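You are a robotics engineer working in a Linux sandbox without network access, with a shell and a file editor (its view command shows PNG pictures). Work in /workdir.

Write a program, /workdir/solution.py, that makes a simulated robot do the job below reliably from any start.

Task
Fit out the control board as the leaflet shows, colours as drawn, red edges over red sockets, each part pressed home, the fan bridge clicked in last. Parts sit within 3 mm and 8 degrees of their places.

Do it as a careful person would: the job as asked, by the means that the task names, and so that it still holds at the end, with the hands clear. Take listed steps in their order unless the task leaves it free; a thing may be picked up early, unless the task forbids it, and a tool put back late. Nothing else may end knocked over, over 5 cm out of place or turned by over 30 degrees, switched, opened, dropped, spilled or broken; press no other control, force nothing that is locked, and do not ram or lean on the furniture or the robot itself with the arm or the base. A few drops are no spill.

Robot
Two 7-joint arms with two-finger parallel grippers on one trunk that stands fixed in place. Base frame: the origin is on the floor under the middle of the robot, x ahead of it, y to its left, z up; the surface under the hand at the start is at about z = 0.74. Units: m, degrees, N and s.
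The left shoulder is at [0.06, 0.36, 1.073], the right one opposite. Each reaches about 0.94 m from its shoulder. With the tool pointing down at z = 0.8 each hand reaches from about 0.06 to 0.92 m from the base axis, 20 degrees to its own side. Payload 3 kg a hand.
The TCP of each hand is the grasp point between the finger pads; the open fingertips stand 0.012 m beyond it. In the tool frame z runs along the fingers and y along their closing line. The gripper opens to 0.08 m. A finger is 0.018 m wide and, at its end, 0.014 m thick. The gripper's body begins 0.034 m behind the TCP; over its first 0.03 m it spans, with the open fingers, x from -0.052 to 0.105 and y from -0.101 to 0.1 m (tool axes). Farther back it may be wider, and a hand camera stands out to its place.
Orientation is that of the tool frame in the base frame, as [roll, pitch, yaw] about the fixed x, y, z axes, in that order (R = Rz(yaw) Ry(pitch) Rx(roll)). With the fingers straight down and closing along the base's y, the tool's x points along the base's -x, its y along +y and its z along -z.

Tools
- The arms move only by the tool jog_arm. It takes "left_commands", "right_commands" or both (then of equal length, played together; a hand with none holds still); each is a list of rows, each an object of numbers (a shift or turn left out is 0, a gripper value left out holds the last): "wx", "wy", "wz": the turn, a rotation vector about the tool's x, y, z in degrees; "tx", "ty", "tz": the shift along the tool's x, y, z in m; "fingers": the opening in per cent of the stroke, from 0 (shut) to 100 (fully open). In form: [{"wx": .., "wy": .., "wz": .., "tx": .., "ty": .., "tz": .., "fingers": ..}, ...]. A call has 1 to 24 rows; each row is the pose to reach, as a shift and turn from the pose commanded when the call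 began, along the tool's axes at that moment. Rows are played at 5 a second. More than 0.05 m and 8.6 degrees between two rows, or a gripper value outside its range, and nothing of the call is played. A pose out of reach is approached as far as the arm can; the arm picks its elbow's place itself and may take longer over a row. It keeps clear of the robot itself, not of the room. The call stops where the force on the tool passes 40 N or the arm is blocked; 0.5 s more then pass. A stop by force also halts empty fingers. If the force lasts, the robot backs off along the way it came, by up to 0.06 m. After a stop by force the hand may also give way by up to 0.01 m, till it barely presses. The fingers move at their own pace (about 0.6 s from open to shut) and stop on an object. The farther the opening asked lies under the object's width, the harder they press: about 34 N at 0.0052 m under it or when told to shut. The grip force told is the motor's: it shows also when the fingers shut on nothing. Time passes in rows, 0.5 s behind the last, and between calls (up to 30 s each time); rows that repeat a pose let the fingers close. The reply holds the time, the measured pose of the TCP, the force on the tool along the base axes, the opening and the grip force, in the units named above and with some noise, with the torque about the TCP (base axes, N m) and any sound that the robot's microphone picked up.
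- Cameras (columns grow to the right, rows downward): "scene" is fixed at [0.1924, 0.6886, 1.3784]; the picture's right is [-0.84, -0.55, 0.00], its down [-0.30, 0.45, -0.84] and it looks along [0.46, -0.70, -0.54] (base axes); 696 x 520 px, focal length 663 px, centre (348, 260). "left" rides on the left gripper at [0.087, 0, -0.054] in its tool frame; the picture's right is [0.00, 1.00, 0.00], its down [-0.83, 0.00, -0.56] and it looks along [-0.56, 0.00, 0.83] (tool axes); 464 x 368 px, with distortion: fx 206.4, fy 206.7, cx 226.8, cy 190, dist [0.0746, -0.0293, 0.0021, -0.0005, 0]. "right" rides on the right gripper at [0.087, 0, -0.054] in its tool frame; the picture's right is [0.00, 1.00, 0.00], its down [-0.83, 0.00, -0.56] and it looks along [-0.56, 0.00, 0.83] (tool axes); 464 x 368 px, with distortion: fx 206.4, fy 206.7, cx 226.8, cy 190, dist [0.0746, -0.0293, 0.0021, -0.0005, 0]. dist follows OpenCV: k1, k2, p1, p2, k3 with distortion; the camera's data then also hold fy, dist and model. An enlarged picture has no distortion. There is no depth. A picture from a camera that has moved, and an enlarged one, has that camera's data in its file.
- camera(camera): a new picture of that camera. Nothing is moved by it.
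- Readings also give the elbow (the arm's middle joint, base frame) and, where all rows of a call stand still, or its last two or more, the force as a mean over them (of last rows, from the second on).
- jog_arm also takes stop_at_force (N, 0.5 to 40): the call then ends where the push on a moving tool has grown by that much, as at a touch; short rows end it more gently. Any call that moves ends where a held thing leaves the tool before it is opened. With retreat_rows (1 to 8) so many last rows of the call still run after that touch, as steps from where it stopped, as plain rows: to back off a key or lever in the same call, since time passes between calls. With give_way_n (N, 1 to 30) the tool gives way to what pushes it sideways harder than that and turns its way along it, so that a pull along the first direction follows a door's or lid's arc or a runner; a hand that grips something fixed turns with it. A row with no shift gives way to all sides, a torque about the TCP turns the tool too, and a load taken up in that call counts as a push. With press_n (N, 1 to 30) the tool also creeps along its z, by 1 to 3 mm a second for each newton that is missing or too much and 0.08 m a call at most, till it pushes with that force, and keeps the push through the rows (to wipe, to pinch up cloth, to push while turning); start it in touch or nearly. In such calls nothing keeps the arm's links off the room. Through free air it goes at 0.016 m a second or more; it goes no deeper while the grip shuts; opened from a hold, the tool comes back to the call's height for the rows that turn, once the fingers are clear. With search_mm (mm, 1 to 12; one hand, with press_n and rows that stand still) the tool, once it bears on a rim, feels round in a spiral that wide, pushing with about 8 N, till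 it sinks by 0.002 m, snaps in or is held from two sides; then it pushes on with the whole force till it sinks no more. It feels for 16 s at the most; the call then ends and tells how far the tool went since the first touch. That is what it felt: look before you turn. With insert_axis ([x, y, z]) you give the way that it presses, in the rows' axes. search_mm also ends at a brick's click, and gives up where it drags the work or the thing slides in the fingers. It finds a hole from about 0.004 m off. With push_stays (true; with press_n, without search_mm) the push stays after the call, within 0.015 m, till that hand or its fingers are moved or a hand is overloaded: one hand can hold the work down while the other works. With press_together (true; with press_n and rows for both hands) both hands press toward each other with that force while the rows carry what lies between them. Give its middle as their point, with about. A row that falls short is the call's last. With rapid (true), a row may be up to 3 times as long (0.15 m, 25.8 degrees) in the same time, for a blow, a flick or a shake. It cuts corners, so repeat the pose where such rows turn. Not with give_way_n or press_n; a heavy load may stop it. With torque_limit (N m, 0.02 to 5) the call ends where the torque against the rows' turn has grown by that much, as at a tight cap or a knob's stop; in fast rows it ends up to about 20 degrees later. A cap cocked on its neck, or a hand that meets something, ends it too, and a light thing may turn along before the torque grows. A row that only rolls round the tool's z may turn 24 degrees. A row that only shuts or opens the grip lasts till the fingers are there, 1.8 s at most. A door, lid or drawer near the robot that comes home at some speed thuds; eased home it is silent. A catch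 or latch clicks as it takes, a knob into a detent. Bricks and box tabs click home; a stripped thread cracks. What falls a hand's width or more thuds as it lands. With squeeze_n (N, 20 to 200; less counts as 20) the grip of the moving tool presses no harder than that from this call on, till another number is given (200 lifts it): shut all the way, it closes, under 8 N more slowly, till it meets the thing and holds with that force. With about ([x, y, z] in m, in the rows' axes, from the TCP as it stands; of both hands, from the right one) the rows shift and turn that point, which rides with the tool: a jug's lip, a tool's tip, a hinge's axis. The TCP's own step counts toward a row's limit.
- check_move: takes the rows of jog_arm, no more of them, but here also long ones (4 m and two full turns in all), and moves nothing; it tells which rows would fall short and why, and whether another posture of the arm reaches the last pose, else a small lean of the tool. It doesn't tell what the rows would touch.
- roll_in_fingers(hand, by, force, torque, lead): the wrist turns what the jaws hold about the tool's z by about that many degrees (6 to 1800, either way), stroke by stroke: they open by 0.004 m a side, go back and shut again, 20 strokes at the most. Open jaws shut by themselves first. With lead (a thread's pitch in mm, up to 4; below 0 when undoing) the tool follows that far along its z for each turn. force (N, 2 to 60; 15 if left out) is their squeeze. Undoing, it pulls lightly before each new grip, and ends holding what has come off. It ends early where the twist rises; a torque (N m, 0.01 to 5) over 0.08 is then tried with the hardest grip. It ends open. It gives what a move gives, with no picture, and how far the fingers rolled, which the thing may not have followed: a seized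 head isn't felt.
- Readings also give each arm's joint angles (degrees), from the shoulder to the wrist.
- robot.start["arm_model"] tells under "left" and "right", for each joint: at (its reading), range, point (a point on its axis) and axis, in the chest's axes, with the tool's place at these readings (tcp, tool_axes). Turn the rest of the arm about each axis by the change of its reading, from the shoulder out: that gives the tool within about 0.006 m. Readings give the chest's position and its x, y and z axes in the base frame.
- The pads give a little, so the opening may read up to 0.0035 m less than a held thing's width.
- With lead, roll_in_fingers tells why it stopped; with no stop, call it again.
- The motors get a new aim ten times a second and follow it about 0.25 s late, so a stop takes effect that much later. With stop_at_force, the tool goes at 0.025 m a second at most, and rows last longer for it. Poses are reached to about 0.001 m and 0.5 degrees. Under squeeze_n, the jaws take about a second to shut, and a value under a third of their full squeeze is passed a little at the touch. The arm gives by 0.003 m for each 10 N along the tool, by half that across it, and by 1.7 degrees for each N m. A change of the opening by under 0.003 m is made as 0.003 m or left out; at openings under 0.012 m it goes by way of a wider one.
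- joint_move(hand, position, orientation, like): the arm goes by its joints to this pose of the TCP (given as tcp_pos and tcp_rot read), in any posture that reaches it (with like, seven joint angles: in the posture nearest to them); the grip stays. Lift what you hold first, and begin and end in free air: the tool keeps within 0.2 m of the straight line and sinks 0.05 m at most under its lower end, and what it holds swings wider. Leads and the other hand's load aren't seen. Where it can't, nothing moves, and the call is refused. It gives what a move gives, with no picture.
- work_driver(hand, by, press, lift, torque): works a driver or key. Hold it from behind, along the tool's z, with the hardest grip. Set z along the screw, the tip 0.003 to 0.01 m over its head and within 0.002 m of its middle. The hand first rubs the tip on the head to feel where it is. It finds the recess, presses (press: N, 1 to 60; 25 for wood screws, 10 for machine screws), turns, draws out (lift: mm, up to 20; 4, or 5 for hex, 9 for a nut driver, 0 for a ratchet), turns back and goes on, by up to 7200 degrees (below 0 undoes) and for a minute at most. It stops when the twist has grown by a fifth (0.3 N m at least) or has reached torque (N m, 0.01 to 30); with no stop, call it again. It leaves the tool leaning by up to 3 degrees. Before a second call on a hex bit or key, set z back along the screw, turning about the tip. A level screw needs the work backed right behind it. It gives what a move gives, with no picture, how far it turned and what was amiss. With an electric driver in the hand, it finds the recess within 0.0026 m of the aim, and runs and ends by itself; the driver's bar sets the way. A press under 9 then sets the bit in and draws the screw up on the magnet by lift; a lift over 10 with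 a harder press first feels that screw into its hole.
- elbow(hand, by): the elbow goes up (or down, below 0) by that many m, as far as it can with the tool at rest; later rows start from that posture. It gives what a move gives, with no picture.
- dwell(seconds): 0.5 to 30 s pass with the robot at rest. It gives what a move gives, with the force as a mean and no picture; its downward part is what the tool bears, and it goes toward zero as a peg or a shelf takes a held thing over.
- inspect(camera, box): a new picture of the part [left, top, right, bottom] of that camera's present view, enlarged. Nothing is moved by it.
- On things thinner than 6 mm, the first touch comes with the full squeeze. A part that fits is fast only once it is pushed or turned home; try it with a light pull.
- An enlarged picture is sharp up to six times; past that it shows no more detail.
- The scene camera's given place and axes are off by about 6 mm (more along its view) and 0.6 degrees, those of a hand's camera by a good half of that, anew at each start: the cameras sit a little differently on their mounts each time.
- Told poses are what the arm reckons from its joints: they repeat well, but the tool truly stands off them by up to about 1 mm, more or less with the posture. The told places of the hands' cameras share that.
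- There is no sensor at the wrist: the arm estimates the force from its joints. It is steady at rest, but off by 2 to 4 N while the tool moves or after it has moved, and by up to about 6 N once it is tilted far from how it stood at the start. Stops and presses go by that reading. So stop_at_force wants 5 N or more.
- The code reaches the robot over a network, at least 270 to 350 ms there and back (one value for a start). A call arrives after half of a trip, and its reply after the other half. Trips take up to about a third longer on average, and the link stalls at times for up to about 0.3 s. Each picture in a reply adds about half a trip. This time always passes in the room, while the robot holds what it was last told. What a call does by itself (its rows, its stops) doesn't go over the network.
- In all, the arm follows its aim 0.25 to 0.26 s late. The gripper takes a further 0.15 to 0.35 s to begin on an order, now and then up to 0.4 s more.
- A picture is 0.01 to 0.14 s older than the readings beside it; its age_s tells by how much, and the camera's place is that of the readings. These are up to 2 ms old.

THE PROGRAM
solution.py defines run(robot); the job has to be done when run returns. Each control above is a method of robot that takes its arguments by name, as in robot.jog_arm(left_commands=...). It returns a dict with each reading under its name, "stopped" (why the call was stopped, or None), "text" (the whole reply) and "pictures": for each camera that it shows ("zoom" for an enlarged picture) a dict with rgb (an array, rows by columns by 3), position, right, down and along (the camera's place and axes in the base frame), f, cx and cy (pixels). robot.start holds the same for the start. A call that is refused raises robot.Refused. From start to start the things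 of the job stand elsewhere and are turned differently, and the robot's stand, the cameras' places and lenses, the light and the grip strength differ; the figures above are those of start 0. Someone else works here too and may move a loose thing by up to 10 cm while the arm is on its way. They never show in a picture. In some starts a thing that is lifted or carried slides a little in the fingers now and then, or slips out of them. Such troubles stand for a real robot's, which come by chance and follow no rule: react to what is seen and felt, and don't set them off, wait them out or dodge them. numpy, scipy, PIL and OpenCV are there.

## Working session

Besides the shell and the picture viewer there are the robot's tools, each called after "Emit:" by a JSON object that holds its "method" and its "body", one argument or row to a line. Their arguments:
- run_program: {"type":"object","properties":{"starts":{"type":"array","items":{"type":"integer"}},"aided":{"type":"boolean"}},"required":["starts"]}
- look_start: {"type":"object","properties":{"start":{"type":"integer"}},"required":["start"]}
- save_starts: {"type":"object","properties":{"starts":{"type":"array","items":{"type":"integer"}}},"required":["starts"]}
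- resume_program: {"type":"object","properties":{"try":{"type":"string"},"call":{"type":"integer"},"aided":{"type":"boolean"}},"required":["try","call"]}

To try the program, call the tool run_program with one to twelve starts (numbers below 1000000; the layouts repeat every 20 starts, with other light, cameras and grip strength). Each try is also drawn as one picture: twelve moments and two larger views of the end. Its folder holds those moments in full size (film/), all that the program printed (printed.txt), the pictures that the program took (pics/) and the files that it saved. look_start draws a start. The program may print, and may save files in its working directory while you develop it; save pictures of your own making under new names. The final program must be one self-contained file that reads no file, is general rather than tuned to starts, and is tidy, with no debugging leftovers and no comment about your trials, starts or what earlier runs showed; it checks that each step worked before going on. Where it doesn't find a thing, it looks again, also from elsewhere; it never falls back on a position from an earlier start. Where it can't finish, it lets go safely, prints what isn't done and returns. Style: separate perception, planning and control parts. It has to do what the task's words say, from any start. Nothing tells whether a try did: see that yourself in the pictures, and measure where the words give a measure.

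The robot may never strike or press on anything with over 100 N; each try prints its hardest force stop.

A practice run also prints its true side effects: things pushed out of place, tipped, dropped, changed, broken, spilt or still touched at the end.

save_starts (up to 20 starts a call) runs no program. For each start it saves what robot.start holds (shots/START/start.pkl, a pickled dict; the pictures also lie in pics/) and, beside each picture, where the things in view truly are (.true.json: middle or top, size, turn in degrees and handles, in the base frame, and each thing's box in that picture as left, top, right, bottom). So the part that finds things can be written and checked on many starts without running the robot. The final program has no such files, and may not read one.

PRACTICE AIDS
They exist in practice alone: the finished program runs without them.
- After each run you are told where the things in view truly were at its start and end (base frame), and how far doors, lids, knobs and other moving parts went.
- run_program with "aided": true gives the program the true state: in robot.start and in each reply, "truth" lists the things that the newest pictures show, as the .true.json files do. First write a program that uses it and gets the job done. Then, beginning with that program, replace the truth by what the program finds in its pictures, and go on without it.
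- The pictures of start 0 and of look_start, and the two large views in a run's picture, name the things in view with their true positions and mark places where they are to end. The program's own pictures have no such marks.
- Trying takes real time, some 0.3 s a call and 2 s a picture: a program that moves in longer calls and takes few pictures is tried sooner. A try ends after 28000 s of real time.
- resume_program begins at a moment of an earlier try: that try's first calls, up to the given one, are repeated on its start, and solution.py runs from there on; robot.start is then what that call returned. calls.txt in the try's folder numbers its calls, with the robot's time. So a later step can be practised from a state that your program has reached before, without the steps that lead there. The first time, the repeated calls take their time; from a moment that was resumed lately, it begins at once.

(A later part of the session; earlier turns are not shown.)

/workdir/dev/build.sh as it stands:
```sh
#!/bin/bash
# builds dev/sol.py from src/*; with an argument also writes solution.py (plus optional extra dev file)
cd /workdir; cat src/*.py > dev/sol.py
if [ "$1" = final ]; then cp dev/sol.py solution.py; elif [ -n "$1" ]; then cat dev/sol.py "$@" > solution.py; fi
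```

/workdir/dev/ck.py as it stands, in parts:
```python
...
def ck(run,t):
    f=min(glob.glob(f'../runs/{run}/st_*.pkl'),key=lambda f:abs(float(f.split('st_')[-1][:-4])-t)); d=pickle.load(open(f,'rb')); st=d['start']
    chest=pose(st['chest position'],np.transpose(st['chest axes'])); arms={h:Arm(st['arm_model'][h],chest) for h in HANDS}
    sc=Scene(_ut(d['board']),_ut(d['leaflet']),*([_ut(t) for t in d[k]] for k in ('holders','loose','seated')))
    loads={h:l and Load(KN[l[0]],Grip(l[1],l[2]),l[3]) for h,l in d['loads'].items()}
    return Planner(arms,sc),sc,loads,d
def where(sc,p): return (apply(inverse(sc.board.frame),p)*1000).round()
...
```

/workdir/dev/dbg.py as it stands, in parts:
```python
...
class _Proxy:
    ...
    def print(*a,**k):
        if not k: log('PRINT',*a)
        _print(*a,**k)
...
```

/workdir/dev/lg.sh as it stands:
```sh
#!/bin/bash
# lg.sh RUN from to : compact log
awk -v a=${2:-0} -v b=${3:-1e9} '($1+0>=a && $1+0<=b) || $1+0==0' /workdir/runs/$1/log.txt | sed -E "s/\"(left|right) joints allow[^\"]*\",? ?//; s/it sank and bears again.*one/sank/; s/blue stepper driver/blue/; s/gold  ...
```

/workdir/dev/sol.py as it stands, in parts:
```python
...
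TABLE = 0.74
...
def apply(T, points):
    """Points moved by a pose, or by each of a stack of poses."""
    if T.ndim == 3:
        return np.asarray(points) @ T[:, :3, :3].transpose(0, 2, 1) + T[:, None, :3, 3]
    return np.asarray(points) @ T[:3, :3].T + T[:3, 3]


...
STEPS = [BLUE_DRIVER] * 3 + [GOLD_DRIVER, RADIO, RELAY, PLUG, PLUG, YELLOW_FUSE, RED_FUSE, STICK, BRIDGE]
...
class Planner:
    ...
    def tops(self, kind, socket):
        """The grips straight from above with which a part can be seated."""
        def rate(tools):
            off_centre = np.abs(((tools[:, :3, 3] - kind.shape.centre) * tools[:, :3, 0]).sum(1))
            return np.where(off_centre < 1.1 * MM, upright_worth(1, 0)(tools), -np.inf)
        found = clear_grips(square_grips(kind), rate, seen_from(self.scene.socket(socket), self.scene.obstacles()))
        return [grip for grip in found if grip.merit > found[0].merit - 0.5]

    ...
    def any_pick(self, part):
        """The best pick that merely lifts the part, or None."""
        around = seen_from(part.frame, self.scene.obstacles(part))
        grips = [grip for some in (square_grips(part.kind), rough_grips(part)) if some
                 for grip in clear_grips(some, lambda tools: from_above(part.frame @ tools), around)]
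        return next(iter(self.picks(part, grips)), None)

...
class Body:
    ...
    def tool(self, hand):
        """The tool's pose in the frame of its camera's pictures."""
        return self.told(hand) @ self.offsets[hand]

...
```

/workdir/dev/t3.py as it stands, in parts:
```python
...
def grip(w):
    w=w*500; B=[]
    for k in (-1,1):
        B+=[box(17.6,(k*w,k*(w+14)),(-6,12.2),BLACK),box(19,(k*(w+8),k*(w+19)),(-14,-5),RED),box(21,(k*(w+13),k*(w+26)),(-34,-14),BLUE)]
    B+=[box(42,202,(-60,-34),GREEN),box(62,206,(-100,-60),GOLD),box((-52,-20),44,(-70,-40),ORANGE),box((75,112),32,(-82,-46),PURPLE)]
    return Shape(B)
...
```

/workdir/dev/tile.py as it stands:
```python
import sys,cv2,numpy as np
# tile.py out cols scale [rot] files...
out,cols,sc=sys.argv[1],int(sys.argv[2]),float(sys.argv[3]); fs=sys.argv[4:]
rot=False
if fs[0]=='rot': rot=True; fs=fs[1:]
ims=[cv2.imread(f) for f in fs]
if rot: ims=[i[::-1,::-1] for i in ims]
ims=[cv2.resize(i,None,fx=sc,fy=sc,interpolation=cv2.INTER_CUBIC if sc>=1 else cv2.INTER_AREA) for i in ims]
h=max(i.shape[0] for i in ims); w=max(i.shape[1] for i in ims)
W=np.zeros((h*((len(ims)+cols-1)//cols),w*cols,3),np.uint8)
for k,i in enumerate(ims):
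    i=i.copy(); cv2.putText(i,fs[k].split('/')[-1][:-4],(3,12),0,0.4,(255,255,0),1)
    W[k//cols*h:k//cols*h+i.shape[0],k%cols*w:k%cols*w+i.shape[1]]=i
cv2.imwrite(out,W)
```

```bash
cd /workdir; cat dev/dbg.py; cat dev/stress.py; cat dev/ck.py; cat dev/xr.py
```

```text
# ---- dev instrumentation ----
import pickle,time,os,traceback
np.set_printoptions(precision=2,suppress=True,linewidth=220)
_LOG=open('log.txt','w'); _N=[0]; _T0=time.time(); _B=[None]
def log(*a):
    print('%6.1f'%(_B[0].reading['time'] if _B[0] else 0),*a,file=_LOG); _LOG.flush()
def _ov(views,items,name):
    ims=[]
    for k,v in enumerate(views):
        s=1.5; im=cv2.resize(np.clip(v.rgb[:,:,::-1]*255,0,255).astype(np.uint8),None,fx=s,fy=s,interpolation=cv2.INTER_CUBIC)
        for sh,T,col in items:
            T=T[k] if isinstance(T,list) else T
            for p in outline(v,sh.fine,T,3/s,0,True)[1]:
                q=(p+0.5)*s-0.5; im[int(round(q[1])),int(round(q[0]))]=col
        ims.append(cv2.resize(im[::-1,::-1],(696,552)))
    _N[0]+=1; f='o%03d_%s'%(_N[0],name); cv2.imwrite(f+'.jpg',np.hstack(ims),[1,92]); return f
def _pv(views): return [dict(rgb=(v.rgb*200).astype(np.uint8),f=v.f,centre=v.centre,told=v.told,camera=v.camera,open=v.open.astype(np.uint8),expected=np.packbits(v.expected>0),hidden=[(s.boxes,T) for s,T in v.hidden_by]) for v in views]
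def _d(A,B):
    s=step_of(inverse(A)@B); return '%s %s'%((s[:3]*1000).round(1),np.degrees(s[3:]).round(1))
def _wrap(cls,name,after=None,before=None):
    f=getattr(cls,name)
    def g(self,*a,**k):
        if before: before(self,*a,**k)
        r=f(self,*a,**k)
        if after: after(self,r,*a,**k)
        return r
    setattr(cls,name,g)
def _init(self,r,*a): _B[0]=self
_wrap(Body,'__init__',_init)
def _play(self,r,hand,rows,**o):
    t=self.reading['text']; extra=t[:t.find('time:')].strip()
    L=[l.replace('it sank and bears again, or is held from two sides','sank').replace('; the commanded pose is now the measured one','').replace('tool went since the first touch','went')[:150] for l in t.split('\n') if l and not l.startswith(('left_','right_','chest','time')) and 'joints allow' not in l and 'head pan' not in l and 'stops so far' not in l and not l.startswith('truth')]
    if L and 'press_n' not in o: log('   play',hand,{k:v for k,v in o.items() if k!='insert_axis'},L,self.reading[hand+'_contact_force'])
_wrap(Body,'play',_play)
def _jog(self,r,hand,target,*a,**k):
    if not r: log('   jog short',hand,_d(target,self.tool(hand)))
_wrap(Body,'jog',_jog)
_wrap(Body,'set_fingers',lambda self,r,hand,o: o==0 and log('   shut',hand,self.width(hand)))
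def _swing(self,r,hand,p):
    e=np.degrees(np.abs(self.posture(hand)-p).max())
    if not r or e>12: log('   swing',hand,r,'%.0f'%e,np.degrees(p).round(),self.reading['stopped'])
_wrap(Body,'swing',_swing)
_TN={'blue':'stepper driver','gold':'stepper driver','radi':'radio module','rela':'relay','term':'terminal plug','red ':'blade fuse','yell':'blade fuse','firm':'firmware stick','fan ':'fan bridge'}
_TR=[None]
def _truth(kind,frame):
    if not _TR[0]: return ''
    c=apply(frame,kind.shape.centre); L=[t for t in _TR[0] if t['name']==_TN[kind.name[:4]] and 'centre' in t]
    if not L: return 'T none'
    t=min(L,key=lambda t:distance(t['centre'],c)); return 'T err %s tilt %s/%.0f'%(((c-t['centre'])*1000).round(1),t.get('tilt',0),angle_between(frame[:3,2],UP))
def _report(what,self,r,kind,view,frame,a):
    m=r or self.finders[kind].rate([view],frame,[frame])
    f=_ov([view],[(kind.shape,frame,(255,0,255))]+([(kind.shape,m.seen,(255,255,0))] if r else []),what)
    pickle.dump((_pv([view]),kind.name,frame,a,{}),open(f+'.pkl','wb'))
    log('  '+what,'OK' if r else 'FAIL',f[:4],'s%.2f c%.2f'%(m.support,m.colour),_d(frame,m.frame),_truth(kind,m.frame))
_wrap(Eyes,'confirm',lambda self,r,kind,view,frame,*a: _report('conf',self,r,kind,view,frame,a))
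_wrap(Eyes,'in_hand',lambda self,r,kind,view,tool,frame,own=True: _report('hand' if own else 'conf',self,r,kind,view,frame,(tool,)))
def _ident(self,r,views,near,kinds):
    f=_ov(views,[(r.shape,r.frame,(255,255,0))] if r else [],'id')
    pickle.dump((_pv(views),near,[k.name for k in kinds]),open(f+'.pkl','wb'))
    log('  identify',f,r and r.kind.name,r and (apply(inverse(self.scene.board.frame),r.middle)*1000).round(),r and (_truth(r.kind,r.frame) or 'tilt %.0f'%angle_between(r.frame[:3,2],UP)))
_wrap(Eyes,'identify',_ident)
def _fb(self,r,view):
    views=[view]
    T=self.scene.board.frame if r is None else r
    log('  board',_ov(views,[(self.scene.board.shape,T,(255,255,0))],'board'),r is not None and _d(self.scene.board.frame,r),'s%.2f'%edge_support(views,self.scene.board.shape,[T]*len(views))[0])
_wrap(Eyes,'fit_board',_fb)
_wrap(Scout,'calibrate',lambda self,r,hand: log('calib',hand,_d(np.eye(4),self.eyes.corrections[hand])))
_wrap(Scout,'read_board',lambda self,r: log('sockets',r,self.scene.board.frame[:3,3]*1000))
_wrap(Scout,'survey',lambda self,r: log('surveyed; missing',[k.name for k in self.missing()],'holders',len(self.scene.holders),'leaflet',(apply(inverse(self.scene.board.frame),self.scene.leaflet.frame[:3,3])*1000).round()),lambda self: log('SURVEY',self.surveys))
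_wrap(Fitter,'pick_up',None,lambda self,part,p: log('PICK',part.kind.name,p.stance.hand,'w%.1f lean%.0f own%.0f m%.2f'%(p.grip.width*1000,lean_of(p.stance.tool),lean_of(p.grip.tool),p.merit),'at',(p.grip.tool[:3,3]*1000).round(1),'close',p.grip.tool[:3,1]))
_wrap(Fitter,'slide',None,lambda self,part,p: log('PUSH',part.kind.name,p.stance.hand,(p.shift@self.scene.board.frame[:3,:3]*1000).round(),'lean%.0f m%.2f'%(lean_of(p.stance.tool),p.merit)))
_ca=came_along
def came_along(h,b,a):
    r=_ca(h,b,a); f=_ov([b,a],[],'lift'); pickle.dump((_pv([b,a]),h.shape.boxes,h.frame),open(f+'.pkl','wb')); log('  along',f[:4],r); return r
_wrap(Body,'rock',lambda self,r,h,l: log('  rock',r,'%.1f'%(l*1000),self.reading[h+'_contact_force'],self.reading[OTHER[h]+'_contact_force'],(self.held(h)[:3,3]*1000).round(1)))
_wrap(Fitter,'work_loose',None,lambda self,hand,r: log('STEADY',r.hand,'%.0f mm lean %.0f st %.1f'%(distance(r.tool[:2,3],self.body.held(hand)[:2,3])*1000,lean_of(r.tool),r.strain)))
_wrap(Fitter,'pass_over',None,lambda self,m: log('PASS',m.giver.hand,'top w%.1f tip%.1f close%s m%.2f z%.2f'%(m.top.width*1000,(m.top.tool[2,3]-FINGERTIP)*1000,m.top.tool[:3,1],m.top.merit,m.giver.tool[2,3])))
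_wrap(Fitter,'put_down',None,lambda self,h,s: log('PUT',h,s and (apply(inverse(self.scene.board.frame),s.tool[:3,3])*1000).round()))
_wrap(Body,'release',lambda self,r,h,o: self.width(h)>o+0.002 and log('  WIDER',o,self.width(h)))
_wrap(Fitter,'seat',None,lambda self,s,n,*a: log('SEAT',s.hand,n))
_wrap(Fitter,'close_on',lambda self,r,h,*a: log('  closed',h,self.body.width(h),self.body.reading[h+'_grip_force'],self.body.reading[h+'_contact_force']))
_F=[None]; _SEAT=[None]
_wrap(Scout,'__init__',lambda self,r,*a: _F.__setitem__(0,self))
_wrap(Fitter,'seat',None,lambda self,s,n,*a: _SEAT.__setitem__(0,n))
def _press(self,r,hand,force,**o):
    if not self.loads[hand]: log('  press',hand,self.reading[hand+'_contact_force'],self.reading[hand+'_ft_torque'],(self.tool(hand)[:3,3]*1000).round(1),self.reading[hand+'_tcp_rot'],self.reading['stopped'],self.reading['text'][:self.reading['text'].find('time:')])
    else:
        seat=min(_F[0].planner.seats(self.loads[hand].kind,_SEAT[0]),key=lambda T:angle_of(inverse(T)@self.held(hand)))
        log('  press','CLICK' if r else 'NOCLICK',force,list(o),_d(seat,self.held(hand)),self.width(hand))
_wrap(Body,'press',_press)
def _where(hand): return (apply(inverse(_F[0].scene.board.frame),_B[0].tool(hand)[:3,3])*1000).round()
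_cl=Scout.check_load
def _check(self,hand):
    try: _cl(self,hand)
    except Trouble: log('  SLIP at',_where(hand)); raise
Scout.check_load=_check
_sw=Body.swing
def _swing2(self,hand,p):
    a,t=self.tool(hand),self.reading['time']; r=_sw(self,hand,p)
    if self.loads[hand]: print('%6.1f'%self.reading['time'],hand,_where(hand),'%.0f mm %.0f deg %.1f s'%(distance(a[:3,3],self.tool(hand)[:3,3])*1000,angle_of(inverse(a)@self.tool(hand)),self.reading['time']-t),file=_CL,flush=True)
    return r
_CL=open('carry.txt','w'); Body.swing=_swing2
_K={k.name:k for k in STEPS}
def _st(t): return None if t is None else (t.shape.boxes if t.kind is None else None,t.frame,t.kind and t.kind.name)
def _ut(d): return None if d is None else (Thing(Shape(d[0]),d[1]) if d[2] is None else part_at(_K[d[2]],d[1]))
def _save(self,*a,**k):
    b,sc=self.body,self.scene
    d=dict(start=dict(b.robot.start),corr=self.eyes.corrections,bal=self.eyes.balances,off=b.offsets,
      loads={h:l and (l.kind.name,l.grip.tool,l.grip.width,l.reading) for h,l in b.loads.items()},
      board=_st(sc.board),leaflet=_st(sc.leaflet),holders=[_st(t) for t in sc.holders],loose=[_st(t) for t in sc.loose],seated=[_st(t) for t in sc.seated],sockets=_SOCK[0],stuck=self.planner.stuck,unsure=self.unsure,surveys=self.surveys)
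    f='st_%06.1f.pkl'%b.reading['time']; pickle.dump(d,open(f,'wb'))
_SOCK=[None]
_wrap(Scout,'read_board',lambda self,r: _SOCK.__setitem__(0,r))
_wrap(Fitter,'advance',None,_save)
class _Proxy:
    def __init__(self,robot,start): self._r=robot; self.start=start
    def __getattr__(self,n):
        f=getattr(self._r,n)
        if n=='Refused': return f
        def g(**k):
            try:
                r=f(**k)
                if r.get('truth') and r.get('pictures'): _TR[0]=r['truth']['things'] if isinstance(r['truth'],dict) else r['truth']
                if n=='joint_move' and 'heard' in r['text']: log('   swing',[l for l in r['text'].split('\n') if 'heard' in l])
                return r
            except self._r.Refused as e: log('   REFUSED',str(e)[:300]); raise
        return g
def restore(robot,f):
    d=pickle.load(open('/workdir/runs/'+f,'rb')); self=Fitter(_Proxy(robot,d['start'])); b,sc=self.body,self.scene
    b.reading=robot.dwell(seconds=0.5); self.eyes.corrections,self.eyes.balances,b.offsets=d['corr'],d['bal'],d['off']
    b.loads={h:l and Load(_K[l[0]],Grip(l[1],l[2]),l[3]) for h,l in d['loads'].items()}
    sc.board,sc.leaflet=_ut(d['board']),_ut(d['leaflet']); sc.holders,sc.loose,sc.seated=([_ut(t) for t in d[k]] for k in ('holders','loose','seated'))
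    self.planner.stuck=d.get('stuck',[p.middle for p in sc.loose if p.kind is RELAY])
    self.unsure,self.surveys=d.get('unsure',False),d.get('surveys',1)
    _SOCK[0]=d['sockets']; return self,d['sockets']
_print=print
_run=run
def run(robot):
    global print
    def print(*a,**k):
        if not k: log('PRINT',*a)
        _print(*a,**k)
    try: _run(_Proxy(robot,robot.start))
    except Exception: log(traceback.format_exc()); raise
    log('END real %.0f'%(time.time()-_T0))
_done=set(); _seat0=Fitter.seat
def _seat(self,stance,socket):
    if socket not in _done:
        _done.add(socket); hand=stance.hand; b=self.body
        rng=np.random.default_rng(int(b.reading['time']*1000))
        self.go_alone(hand,stance.hover)
        to=apply(self.scene.board.frame,[0,0,0])-b.tool(hand)[:3,3]
        b.jog(hand,shifted(b.tool(hand),np.r_[to[:2]*rng.uniform(0,0.4)+rng.uniform(-0.008,0.008,2),-rng.uniform(0,0.015)]))
        log('DROP',b.loads[hand].kind.name)
        b.set_fingers(hand,b.loads[hand].grip.width+0.012); b.set_fingers(hand,0); self.check_load(hand)
    return _seat0(self,stance,socket)
Fitter.seat=_seat
from dv import *
KN={k.name:k for k in STEPS}
def _ut(d): return None if d is None else (Thing(Shape(d[0]),d[1]) if d[2] is None else part_at(KN[d[2]],d[1]))
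def ck(run,t):
    f=min(glob.glob(f'../runs/{run}/st_*.pkl'),key=lambda f:abs(float(f.split('st_')[-1][:-4])-t)); d=pickle.load(open(f,'rb')); st=d['start']
    chest=pose(st['chest position'],np.transpose(st['chest axes'])); arms={h:Arm(st['arm_model'][h],chest) for h in HANDS}
    sc=Scene(_ut(d['board']),_ut(d['leaflet']),*([_ut(t) for t in d[k]] for k in ('holders','loose','seated')))
    loads={h:l and Load(KN[l[0]],Grip(l[1],l[2]),l[3]) for h,l in d['loads'].items()}
    return Planner(arms,sc),sc,loads,d
def where(sc,p): return (apply(inverse(sc.board.frame),p)*1000).round()
def unview(d):
    v=View.__new__(View); v.rgb=d['rgb'].astype(np.float32)/200; v.f,v.centre,v.told,v.camera=d['f'],d['centre'],d['told'],d['camera']
    v.open=d['open'].astype(np.float32); v.size=np.array(v.rgb.shape[1::-1]); v.colours=colour_maps(cv2.GaussianBlur(v.rgb,(0,0),0.8))
    v.expected=np.unpackbits(d['expected'])[:v.colours.size].reshape(v.colours.shape).astype(np.float32); v.hidden_by=[(Shape(b),T) for b,T in d['hidden']]; v._blurred={}
    return v
def dd(A,B):
    s=step_of(inverse(A)@B); return '%s %s'%((s[:3]*1000).round(1),np.degrees(s[3:]).round(1))
def ov(v,items,s=1.5):
    im=cv2.resize(img(v),None,fx=s,fy=s,interpolation=cv2.INTER_CUBIC)
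    for sh,T,col in items:
        for p in outline(v,sh.fine,T,3/s,0,True)[1]:
            q=(p+0.5)*s-0.5; cv2.circle(im,(int(round(q[0])),int(round(q[1]))),1,col,-1)
    return cv2.resize(im[::-1,::-1],(696,552),interpolation=cv2.INTER_AREA)
def _run(robot):
    fitter,sockets=restore(robot,open('/workdir/dev/resume.txt').read().strip())
    try:
        for kind,socket in list(zip(STEPS,sockets))[len(fitter.scene.seated):][:_COUNT]: fitter.fit(kind,socket)
    except Trouble as t: print('Stopped',t)
    fitter.withdraw()
_COUNT=1
```

```bash
cd /workdir; dev/build.sh; cd dev; export OMP_NUM_THREADS=1; cat > t50.py <<'E'
from ck import *
import sys
for run,t in (('035_start112',3138.5),('035_start112',3506.6),('035_start112',2912.4)):
    pl,sc,loads,d=ck(run,t)
    n=len(sc.seated); kind=STEPS[n]; socket=d['sockets'][n]
    part=[p for p in sc.loose if p.kind is kind][0]
    print(run,t,kind.name,where(sc,part.middle), part.frame[2,:3].round(2), 'low',(apply(part.frame,part.shape.corners)[:,2].min()-TABLE)*1000)
    for top in pl.tops(kind,socket): print('  top',(top.tool[:3,3]*1000).round(1),top.tool[:3,1].round(1),round(top.width*1000,1),round(top.merit,2))
    for f in (pl.direct_pick,pl.passing_pick,lambda p,s: pl.any_pick(p)):
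        p=f(part,socket)
        print('  ',p and (round(p.merit,2),(p.grip.tool[:3,3]*1000).round(1),p.grip.tool[:3,2].round(2),p.grip.width))
E
python t50.py; cd ..; dev/lg.sh 035_start112 2912 2990 170
```

```text
035_start112 3138.5 red fuse [147.  13.   3.] [-0.    1.   -0.01] low 0.0
  top [-0.   0.  17.8] [0. 1. 0.] 5.2 0.86
  top [-0.   0.  17.8] [ 0. -1.  0.] 5.2 0.86
  top [-0.   0.  19.3] [ 0. -1.  0.] 5.2 0.73
  top [-0.   0.  19.3] [0. 1. 0.] 5.2 0.73
  top [-0.   0.  14.8] [0. 1. 0.] 5.2 0.73
  top [-0.   0.  14.8] [ 0. -1.  0.] 5.2 0.73
   None
   None
   (np.float64(0.15), array([ 0. , 12.5,  4.8]), array([ 0., -1.,  0.]), np.float64(0.0192))
035_start112 3506.6 red fuse [-320. -102.    3.] [-0. -1. -0.] low 0.0
  top [-0.   0.  17.8] [0. 1. 0.] 5.2 0.86
  top [-0.   0.  17.8] [ 0. -1.  0.] 5.2 0.86
  top [-0.   0.  19.3] [ 0. -1.  0.] 5.2 0.73
  top [-0.   0.  19.3] [0. 1. 0.] 5.2 0.73
  top [-0.   0.  14.8] [0. 1. 0.] 5.2 0.73
  top [-0.   0.  14.8] [ 0. -1.  0.] 5.2 0.73
   None
   None
   (np.float64(0.03), array([  0. , -12.5,   4.8]), array([0., 1., 0.]), np.float64(0.0192))
035_start112 2912.4 yellow fuse [-16. -25.  21.] [ 0.  1. -0.] low 18.044117656215942
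  top [-0.   0.  17.8] [0. 1. 0.] 5.2 0.86
  top [-0.   0.  17.8] [ 0. -1.  0.] 5.2 0.86
  top [-0.   0.  19.3] [ 0. -1.  0.] 5.2 0.73
  top [-0.   0.  19.3] [0. 1. 0.] 5.2 0.73
  top [-0.   0.  14.8] [0. 1. 0.] 5.2 0.73
  top [-0.   0.  14.8] [ 0. -1.  0.] 5.2 0.73
  top [ 0.   0.  16.3] [1. 0. 0.] 19.2 0.57
  top [ 0.   0.  16.3] [-1.  0.  0.] 19.2 0.57
  top [ 0.   0.  17.8] [-1.  0.  0.] 19.2 0.51
  top [ 0.   0.  17.8] [1. 0. 0.] 19.2 0.51
  top [ 0.   0.  19.3] [1. 0. 0.] 19.2 0.43
  top [ 0.   0.  19.3] [-1.  0.  0.] 19.2 0.43
   None
   (np.float64(-1.07), array([ 0. , 11. , -3.2]), array([ 0., -1.,  0.]), np.float64(0.0192))
   (np.float64(0.11), array([ 0. , 12.5,  2.8]), array([ 0., -1.,  0.]), np.float64(0.0192))
2912.4   identify o172_id yellow fuse [-16. -25.  21.] T err [ 0.2 -0.9  0.7] tilt 90/90
2912.4 PICK yellow fuse right w19.2 lean0 own90 m-1.07 at [ 0.  11.  -3.2] close [-1.  0.  0.]
2924.5   conf OK o173 s0.92 c0.97 [ 0.4 -0.   0.7] [-0.1 -0.1  0.1] T err [-0.4 -1.4  0.7] tilt 90/90
2929.5   closed right 0.0174 39.0 [1.8, -3.0, 2.9]
2932.6   hand OK o174 s0.87 c0.93 [ 0.5 -0.2 -0.2] [-0.3  0.6  0.1] T err [-0.9 -1.3  0. ] tilt 90/90
2932.6 PASS right top w19.2 tip7.1 close[-1.  0.  0.] m0.43 z0.82
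2939.6   hand OK o175 s0.73 c0.67 [ 0.1 -0.4 -0.4] [-0.4 -0.3  0.1] T err [-0.5 -1.9 -0.5] tilt 45/45
2950.8   conf OK o176 s0.94 c0.94 [-1.1 -0.5  1.2] [ 1.  -0.1  0.1] T err [0.2 0.8 0. ] tilt 45/46
2956.1   closed left 0.0174 39.0 [0.5, 1.3, 0.0]
2964.2   hand OK o177 s0.92 c0.92 [-0.3  1.5 -1.8] [-0.5 -0.3 -0. ] T err [-0.2 -2.1 -0.5] tilt 45/45
2964.2 SEAT left 9
2976.2   hand OK o178 s0.71 c0.84 [-0.  -1.3  0.9] [-0.3  0.  -0.1] T err [ 0.4 -0.2 -0.1] tilt 0/0
2976.2   board o179_board [ 0.1  0.9 -0.6] [-0.1 -0.1 -0.1] s0.82
2987.7   press CLICK 25 ['search_mm'] [-0.2  0.4 -0.8] [ 0.  -0.2 -0.4] 0.0174
```

```bash
cd /workdir; cat runs/02[0-9]_*/printed.txt runs/03[0-4]_*/printed.txt runs/036_*/printed.txt | grep -E "slipped" | sort | uniq -c | sort -rn; ls -d runs/02[0-9]_* runs/03[0-4]_* runs/036_* | wc -l; for s in 101 108 114; do echo == $s; grep -n "fuse" runs/035_start$s/log.txt | cut -c1-150 | sed -n 3,26p; done
```

```text
      9 Trouble: the terminal plug slipped out of the fingers.
      9 Trouble: the blue stepper driver slipped out of the fingers.
      8 Trouble: the relay slipped out of the fingers.
      8 Trouble: the gold stepper driver slipped out of the fingers.
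      7 Trouble: the fan bridge slipped out of the fingers.
      3 Trouble: the radio module slipped out of the fingers.
      2 Trouble: the firmware stick slipped out of the fingers.
71
== 101
350:2270.4 PICK yellow fuse right w5.2 lean0 own0 m0.98 at [-0.   0.  17.8] close [ 0. -1.  0.]
356:2296.0 DROP yellow fuse
359:2298.9 PRINT Trouble: the yellow fuse slipped out of the fingers.
361:2349.6   identify o143_id yellow fuse [ 59. -29.  21.] T err [1.3 0.9 0.6] tilt 90/90
363:2349.6 PICK yellow fuse right w19.2 lean0 own90 m-1.21 at [ 0.  12.5  8.8] close [-1.  0.  0.]
371:2405.0   identify o146_id yellow fuse [340.  14.   3.] T err [1.9 0.7 0.7] tilt 90/90
372:2405.0 PICK yellow fuse right w19.2 lean0 own90 m-1.09 at [ 0.  11.  -3.2] close [1. 0. 0.]
390:2485.5 PICK red fuse right w5.2 lean0 own0 m1.15 at [-0.   0.  16.3] close [ 0. -1.  0.]
396:2514.7 DROP red fuse
399:2518.3 PRINT Trouble: the red fuse slipped out of the fingers.
401:2582.2   identify o158_id red fuse [-16. -53.  21.] T err [2.1 1.  1. ] tilt 90/90
403:2582.2 PICK red fuse right w19.2 lean1 own90 m-1.42 at [  0.  -12.5   4.8] close [-1.  0.  0.]
411:2636.9   identify o161_id red fuse [340.  51.   3.] T err [1.6 0.6 0.8] tilt 90/91
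412:2636.9 PICK red fuse right w19.2 lean1 own90 m-1.17 at [ 0.  12.5  4.8] close [-1.  0.  0.]
418:2687.9   identify o164_id red fuse [263.  54.   3.] T err [2.1 0.2 0.7] tilt 90/90
419:2687.9 PICK red fuse right w19.2 lean0 own90 m-1.27 at [  0.  -12.5   4.8] close [-1.  0.  0.]
427:2740.8   identify o167_id red fuse [262.  53.   3.] T err [2.3 0.6 0.8] tilt 90/90
428:2740.8 PICK red fuse right w19.2 lean1 own90 m-1.21 at [ 0.  12.5  4.8] close [-1.  0.  0.]
434:2787.1   identify o170_id red fuse [206.  53.   3.] T err [1.4 0.5 0.7] tilt 90/90
435:2787.1 PICK red fuse right w19.2 lean0 own90 m-1.16 at [ 0.  12.5  4.8] close [1. 0. 0.]
441:2840.2   identify o173_id red fuse [203.  52.   3.] T err [1.6 0.3 0.8] tilt 90/90
442:2840.2 PICK red fuse right w19.2 lean1 own90 m-1.32 at [  0.  -12.5   4.8] close [1. 0. 0.]
448:2886.8   identify o176_id red fuse [362. -43.   3.] T err [1.8 0.7 0.7] tilt 90/90
449:2886.8 PICK red fuse right w19.2 lean0 own90 m-1.17 at [ 0.  12.5  4.8] close [1. 0. 0.]
== 108
329:2035.5 PICK yellow fuse right w5.2 lean0 own0 m1.07 at [-0.   0.  17.8] close [0. 1. 0.]
335:2066.2 DROP yellow fuse
338:2069.6 PRINT Trouble: the yellow fuse slipped out of the fingers.
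340:2112.1   identify o135_id yellow fuse [-61. -34.  28.] T err [-0.1 -0.9  0.9] tilt 90/90
342:2112.1 PICK yellow fuse left w5.2 lean0 own90 m-1.69 at [20.   0.   6.8] close [ 0. -1.  0.]
350:2135.2 PRINT Trouble: the yellow fuse slipped out of the fingers.
352:2173.7   identify o138_id yellow fuse [-318.   57.    3.] T err [-0.1 -1.1  0.8] tilt 90/90
354:2173.7 PICK yellow fuse left w19.2 lean1 own90 m-1.29 at [  0.  -12.5   4.8] close [-1.  0.  0.]
360:2227.1   identify o141_id yellow fuse [-380.   32.    3.] T err [-0.8 -1.   0.9] tilt 90/91
361:2227.1 PICK yellow fuse left w19.2 lean1 own90 m-1.30 at [  0.  -12.5   4.8] close [1. 0. 0.]
367:2296.3   identify o144_id yellow fuse [-378.  -25.    3.] T err [ 0.2 -1.2  0.7] tilt 90/90
368:2296.3 PICK yellow fuse left w19.2 lean0 own90 m-1.27 at [  0.  -12.5   4.8] close [-1.  0.  0.]
374:2356.3   identify o147_id yellow fuse [-380.   12.    3.] T err [-0.1 -1.   0.7] tilt 90/90
375:2356.3 PICK yellow fuse left w19.2 lean1 own90 m-1.27 at [  0.  -12.5   4.8] close [1. 0. 0.]
381:2405.1   identify o150_id yellow fuse [-380.  -81.    3.] T err [ 0.4 -1.6  0.7] tilt 90/90
382:2405.1 PICK yellow fuse left w19.2 lean1 own90 m-1.31 at [  0.  -12.5   4.8] close [-1.  0.  0.]
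390:2459.8   identify o153_id yellow fuse [-379.   49.    3.] T err [-0.3 -1.7  0.8] tilt 90/90
391:2459.8 PICK yellow fuse left w19.2 lean1 own90 m-1.28 at [  0.  -12.5   4.8] close [1. 0. 0.]
397:2507.3   identify o156_id yellow fuse [-302.   71.    3.] T err [ 0.6 -1.6  0.7] tilt 90/90
398:2507.3 PICK yellow fuse left w19.2 lean1 own90 m-1.13 at [ 0.  11.  -3.2] close [1. 0. 0.]
416:2582.6 PICK red fuse right w5.2 lean0 own0 m1.17 at [-0.   0.  16.3] close [ 0. -1.  0.]
422:2607.1 DROP red fuse
425:2610.3 PRINT Trouble: the red fuse slipped out of the fingers.
427:2663.2   identify o168_id red fuse [  4. -23.  21.] T err [-1.3 -1.5  0.6] tilt 90/91
== 114
353:2257.5 PICK yellow fuse right w5.2 lean0 own0 m1.12 at [-0.   0.  17.8] close [ 0. -1.  0.]
359:2284.0 DROP yellow fuse
362:2287.7 PRINT Trouble: the yellow fuse slipped out of the fingers.
364:2326.6   identify o145_id yellow fuse [  31. -104.    3.] T err [-0.3 -1.4  0.7] tilt 90/90
366:2326.6 PICK yellow fuse right w19.2 lean0 own90 m-1.18 at [ 0.  12.5  4.8] close [-1.  0.  0.]
368:2337.0 PRINT Trouble: the yellow fuse is no longer where it was.
370:2377.6   identify o147_id yellow fuse [ -48. -122.    3.] T err [-0.4 -2.4  0.6] tilt 90/90
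372:2377.6 PICK yellow fuse right w19.2 lean0 own90 m-1.29 at [  0.  -12.5   4.8] close [1. 0. 0.]
380:2436.1   identify o150_id yellow fuse [186.  15.   3.] T err [-0.1 -1.4  0.7] tilt 90/91
381:2436.1 PICK yellow fuse right w19.2 lean1 own90 m-1.05 at [ 0.  11.  -3.2] close [1. 0. 0.]
388:2470.1 PRINT Trouble: the yellow fuse has shifted in the fingers.
391:2475.2 PRINT Trouble: the yellow fuse has shifted in the fingers.
405:2536.0 PICK red fuse right w5.2 lean0 own0 m1.12 at [-0.   0.  17.8] close [0. 1. 0.]
411:2564.2 DROP red fuse
414:2567.2 PRINT Trouble: the red fuse slipped out of the fingers.
416:2622.2   identify o164_id red fuse [  9. -29.  20.] T err [-0.5 -1.4 -0.5] tilt 90/91
418:2622.2 PICK red fuse right w19.2 lean1 own90 m-1.59 at [ 0.  12.5  2.8] close [-1.  0.  0.]
424:2666.2   identify o167_id red fuse [225.  14.   3.] T err [-0.5 -1.   0.7] tilt 90/90
425:2666.2 PICK red fuse right w19.2 lean0 own90 m-1.27 at [  0.  -12.5   4.8] close [-1.  0.  0.]
433:2718.8   identify o170_id red fuse [383.  -9.   3.] T err [-1.3 -1.9  0.8] tilt 90/91
434:2718.8 PICK red fuse right w19.2 lean1 own90 m-1.27 at [  0.  -12.5   4.8] close [1. 0. 0.]
440:2767.8   identify o173_id red fuse [402. -65.   3.] T err [-1.3 -0.8  0.7] tilt 90/90
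441:2767.8 PICK red fuse right w19.2 lean0 own90 m-1.28 at [  0.  -12.5   4.8] close [-1.  0.  0.]
447:2817.7   identify o176_id red fuse [285.  11.   3.] T err [-0.9 -1.7  0.7] tilt 90/91
```

```bash
cd /workdir; echo == 113; grep -E "PICK|PUT|PRINT|PUSH|DROP|SEAT|identify" runs/035_start113/log.txt | cut -c1-140 | sed -n 12,62p
```

```text
== 113
 204.0   identify o013_id blue stepper driver [-250.  101.    9.] T err [ 1.5  0.2 -0.1] tilt 106/106
 204.0 PICK blue stepper driver left w23.0 lean1 own105 m0.13 at [8.2 0.  3.1] close [ 0. -1.  0.]
 277.1 DROP blue stepper driver
 280.4 PRINT Trouble: the blue stepper driver slipped out of the fingers.
 335.3   identify o019_id blue stepper driver [-4. 34. 32.] T err [ 0.6 -1.8 -0.2] tilt 66/65
 335.3 PICK blue stepper driver right w23.0 lean1 own105 m0.13 at [8.2 0.  3.1] close [ 0. -1.  0.]
 402.8 SEAT left 0
 435.6 PICK blue stepper driver right w12.8 lean1 own105 m-0.87 at [11.2  0.  16. ] close [ 0. -1.  0.]
 457.9 PUT right [185.   7.  16.]
 498.4   identify o030_id blue stepper driver [185.  -5.   9.] T err [ 1.4 -1.4 -0.1] tilt 106/106
 498.4 PICK blue stepper driver right w12.8 lean1 own105 m-0.86 at [11.2  0.  16. ] close [0. 1. 0.]
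 523.9 PUT right [264.  -0.  17.]
 573.9   identify o033_id blue stepper driver [268.  15.   9.] T err [ 0.5 -1.8 -0.1] tilt 106/105
 573.9 PICK blue stepper driver right w12.8 lean0 own105 m-0.86 at [11.2  0.  16. ] close [ 0. -1.  0.]
 601.8 PUT right [224.   7.  15.]
 647.7   identify o036_id blue stepper driver [228.  -4.   9.] T err [ 0.9 -1.5 -0.1] tilt 106/105
 647.7 PICK blue stepper driver right w12.8 lean0 own105 m-0.86 at [11.2  0.  16. ] close [0. 1. 0.]
 676.9 PUT right [263.  54.  18.]
 730.5   identify o039_id blue stepper driver [268.  68.   9.] T err [ 0.6 -1.7 -0.1] tilt 106/105
 730.5 PICK blue stepper driver right w12.8 lean1 own105 m-0.86 at [11.2  0.  16. ] close [ 0. -1.  0.]
 762.2 PUT right [250.  13.  17.]
 803.0   identify o042_id blue stepper driver [264.  16.   9.] T err [ 0.5 -1.8 -0. ] tilt 106/106
 803.0 PICK blue stepper driver right w12.8 lean1 own105 m-0.85 at [11.2  0.  16. ] close [0. 1. 0.]
 819.3 PUT right [400.  19.  16.]
 861.6   identify o045_id blue stepper driver [403.  31.   9.] T err [ 1.2 -1.  -0.1] tilt 106/106
 861.6 PICK blue stepper driver right w12.8 lean1 own105 m-0.90 at [11.2  0.  16. ] close [ 0. -1.  0.]
 888.2 PUT right [303.  26.  16.]
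 930.0   identify o048_id blue stepper driver [306.  15.   9.] T err [ 0.7 -1.1 -0.1] tilt 106/105
 930.0 PICK blue stepper driver right w12.8 lean1 own105 m-0.86 at [11.2  0.  16. ] close [0. 1. 0.]
 957.3 PUT right [302. -18.  16.]
1004.5   identify o051_id blue stepper driver [306.  -5.   9.] T err [ 1.  -1.6 -0.1] tilt 106/106
1004.5 PICK blue stepper driver right w12.8 lean1 own105 m-0.87 at [11.2  0.  16. ] close [ 0. -1.  0.]
1031.1 PUT right [210.  -6.  16.]
1069.2   identify o054_id blue stepper driver [225.  -3.   9.] T err [ 0.7 -1.8 -0. ] tilt 106/106
1069.2 PICK blue stepper driver right w12.8 lean1 own105 m-0.86 at [11.2  0.  16. ] close [0. 1. 0.]
1085.7 PUT right [146.  54.  18.]
1123.4   identify o057_id blue stepper driver [150.  66.   9.] T err [ 0.9 -2.1 -0.2] tilt 106/105
1123.4 PICK blue stepper driver right w12.8 lean15 own90 m-0.92 at [12.5  0.  16.7] close [ 0. -1.  0.]
1147.2 PUT right [171.  -6.  18.]
1181.8   identify o060_id blue stepper driver [185.  -3.   9.] T err [ 0.7 -1.5 -0. ] tilt 106/106
1181.8 PICK blue stepper driver right w12.8 lean1 own105 m-0.86 at [11.2  0.  16. ] close [0. 1. 0.]
1200.0 PUT right [400.  54.  18.]
1240.8   identify o063_id blue stepper driver [402.  66.   9.] T err [ 1.1 -1.7 -0.2] tilt 106/105
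1240.8 PICK blue stepper driver right w12.8 lean0 own105 m-0.89 at [11.2  0.  16. ] close [ 0. -1.  0.]
1266.7 PUT right [ 400. -107.   16.]
1309.3   identify o066_id blue stepper driver [ 404. -118.    9.] T err [ 0.8 -2.2 -0.1] tilt 106/105
1309.3 PICK blue stepper driver right w12.8 lean0 own105 m-0.92 at [11.2  0.  16. ] close [0. 1. 0.]
1336.5 PUT right [361. -18.  17.]
1379.5   identify o069_id blue stepper driver [364.  -4.   9.] T err [ 0.8 -0.9 -0.1] tilt 106/105
1379.5 PICK blue stepper driver right w12.8 lean0 own105 m-0.88 at [11.2  0.  16. ] close [ 0. -1.  0.]
1405.5 PUT right [412.  32.  16.]
```

```bash
cd /workdir; echo == 108; grep -E "PICK|PUT|PRINT|PUSH|DROP|SEAT|press|missing" runs/035_start108/log.txt | cut -c1-140 | sed -n 1,50p
```

```text
== 108
 225.1 surveyed; missing [] holders 2 leaflet [ 20. 125.   0.]
 225.1 PICK blue stepper driver right w23.0 lean1 own105 m0.12 at [8.2 0.  3.1] close [ 0. -1.  0.]
 269.4 PRINT Trouble: the blue stepper driver has shifted in the fingers.
 310.1 DROP blue stepper driver
 313.4 PRINT Trouble: the blue stepper driver slipped out of the fingers.
 372.8 surveyed; missing [] holders 2 leaflet [ 20. 126.   0.]
 372.8 PICK blue stepper driver left w23.0 lean16 own90 m-0.17 at [ 6.5  0.  -2.8] close [ 0. -1.  0.]
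 432.9 SEAT right 0
 457.7   press CLICK 25 ['search_mm'] [1.  0.6 0.2] [0.2 0.5 0.1] 0.0109
 460.2   press NOCLICK 25 [] [ 0.7  1.3 -0.2] [0.3 0.5 0.2] 0.0109
 462.6   press NOCLICK 3 [] [ 0.8  1.3 -0.2] [0.4 0.5 0.1] 0.0109
 466.2 PICK blue stepper driver right w23.0 lean16 own90 m-0.01 at [ 6.5  0.  -2.8] close [ 0. -1.  0.]
 534.0 DROP blue stepper driver
 537.3 PRINT Trouble: the blue stepper driver slipped out of the fingers.
 586.2 surveyed; missing [] holders 2 leaflet [ 22. 125.   0.]
 586.2 PICK blue stepper driver right w12.2 lean1 own0 m-0.33 at [ 0.   0.  18.7] close [-1.  0.  0.]
 609.2 SEAT right 1
 628.1   press CLICK 25 ['search_mm'] [-0.2  1.2  0.3] [-0.2  0.3 -0.2] 0.0112
 630.5   press NOCLICK 25 [] [-0.3  1.5  0.1] [ 0.   0.3 -0.2] 0.0112
 633.0   press NOCLICK 3 [] [-0.2  1.5  0.2] [-0.1  0.3 -0.1] 0.0112
 637.1 PICK blue stepper driver right w25.8 lean22 own134 m-2.16 at [11.2  3.8 -2.2] close [-0.24  0.95  0.22]
 674.0 PRINT Trouble: the blue stepper driver is no longer where it was.
 746.6 surveyed; missing [] holders 2 leaflet [ 18. 123.   0.]
 746.6 PICK blue stepper driver right w23.0 lean15 own105 m-0.03 at [10.7  0.   6.5] close [ 0. -1.  0.]
 809.5 DROP blue stepper driver
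 812.6 PRINT Trouble: the blue stepper driver slipped out of the fingers.
 866.0 surveyed; missing [] holders 2 leaflet [ 22. 123.   0.]
 866.0 PICK blue stepper driver right w12.2 lean1 own0 m-0.32 at [ 0.   0.  18.7] close [-1.  0.  0.]
 884.9 SEAT right 3
 905.4   press CLICK 25 ['search_mm'] [0.5 1.2 0.6] [0.3 0.2 0.6] 0.0113
 907.9   press NOCLICK 25 [] [ 0.5  1.9 -0. ] [0.3 0.3 0.6] 0.0113
 910.4   press NOCLICK 3 [] [0.5 1.9 0.1] [0.3 0.3 0.6] 0.0113
 915.7 PICK gold stepper driver left w23.0 lean16 own90 m0.03 at [ 6.5  0.  -2.8] close [ 0. -1.  0.]
 992.2 DROP gold stepper driver
 995.9 PRINT Trouble: the gold stepper driver slipped out of the fingers.
1039.7 surveyed; missing [] holders 2 leaflet [ 20. 125.   0.]
1039.7 PICK gold stepper driver right w12.8 lean29 own30 m0.03 at [-2.   0.  22.3] close [ 0. -1.  0.]
1065.2 SEAT right 2
1096.0   press NOCLICK 25 ['search_mm'] [-2.4 -0.3  7. ] [ 1.1 -1.2  0.9] 0.0121
1099.0 PRINT Trouble: the gold stepper driver did not click home.
1099.0 PUT right [185.  19.  30.]
1128.8 PICK gold stepper driver right w12.8 lean1 own0 m1.23 at [-0.   0.  18.7] close [ 0. -1.  0.]
1144.8 SEAT right 2
1182.8   press CLICK 25 ['search_mm'] [-1.2  0.8 -0.9] [ 1.2 -0.3  0.3] 0.0122
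1185.2   press NOCLICK 25 [] [-1.6  1.2 -1.4] [ 1.4 -0.2  0.3] 0.0123
1187.7   press NOCLICK 3 [] [-1.6  1.2 -1.3] [ 1.3 -0.2  0.3] 0.0123
1191.2 PICK radio module right w18.1 lean0 own0 m1.02 at [-0.   0.  19.7] close [ 0. -1.  0.]
1215.9 DROP radio module
1218.8 PRINT Trouble: the radio module slipped out of the fingers.
1264.4 surveyed; missing [] holders 2 leaflet [ 20. 125.   0.]
```

```bash
cd /workdir; ls runs/035_start108/*board.jpg | tr '\n' ' '; python dev/tile.py v/a.png 3 0.7 $(ls runs/035_start108/*board.jpg | sed -n 2,10p)
```

```text
runs/035_start108/o001_board.jpg runs/035_start108/o028_board.jpg runs/035_start108/o039_board.jpg runs/035_start108/o054_board.jpg runs/035_start108/o065_board.jpg runs/035_start108/o071_board.jpg runs/035_start108/o079_board.jpg runs/035_start108/o093_board.jpg runs/035_start108/o107_board.jpg runs/035_start108/o110_board.jpg runs/035_start108/o130_board.jpg runs/035_start108/o163_board.jpg 
```

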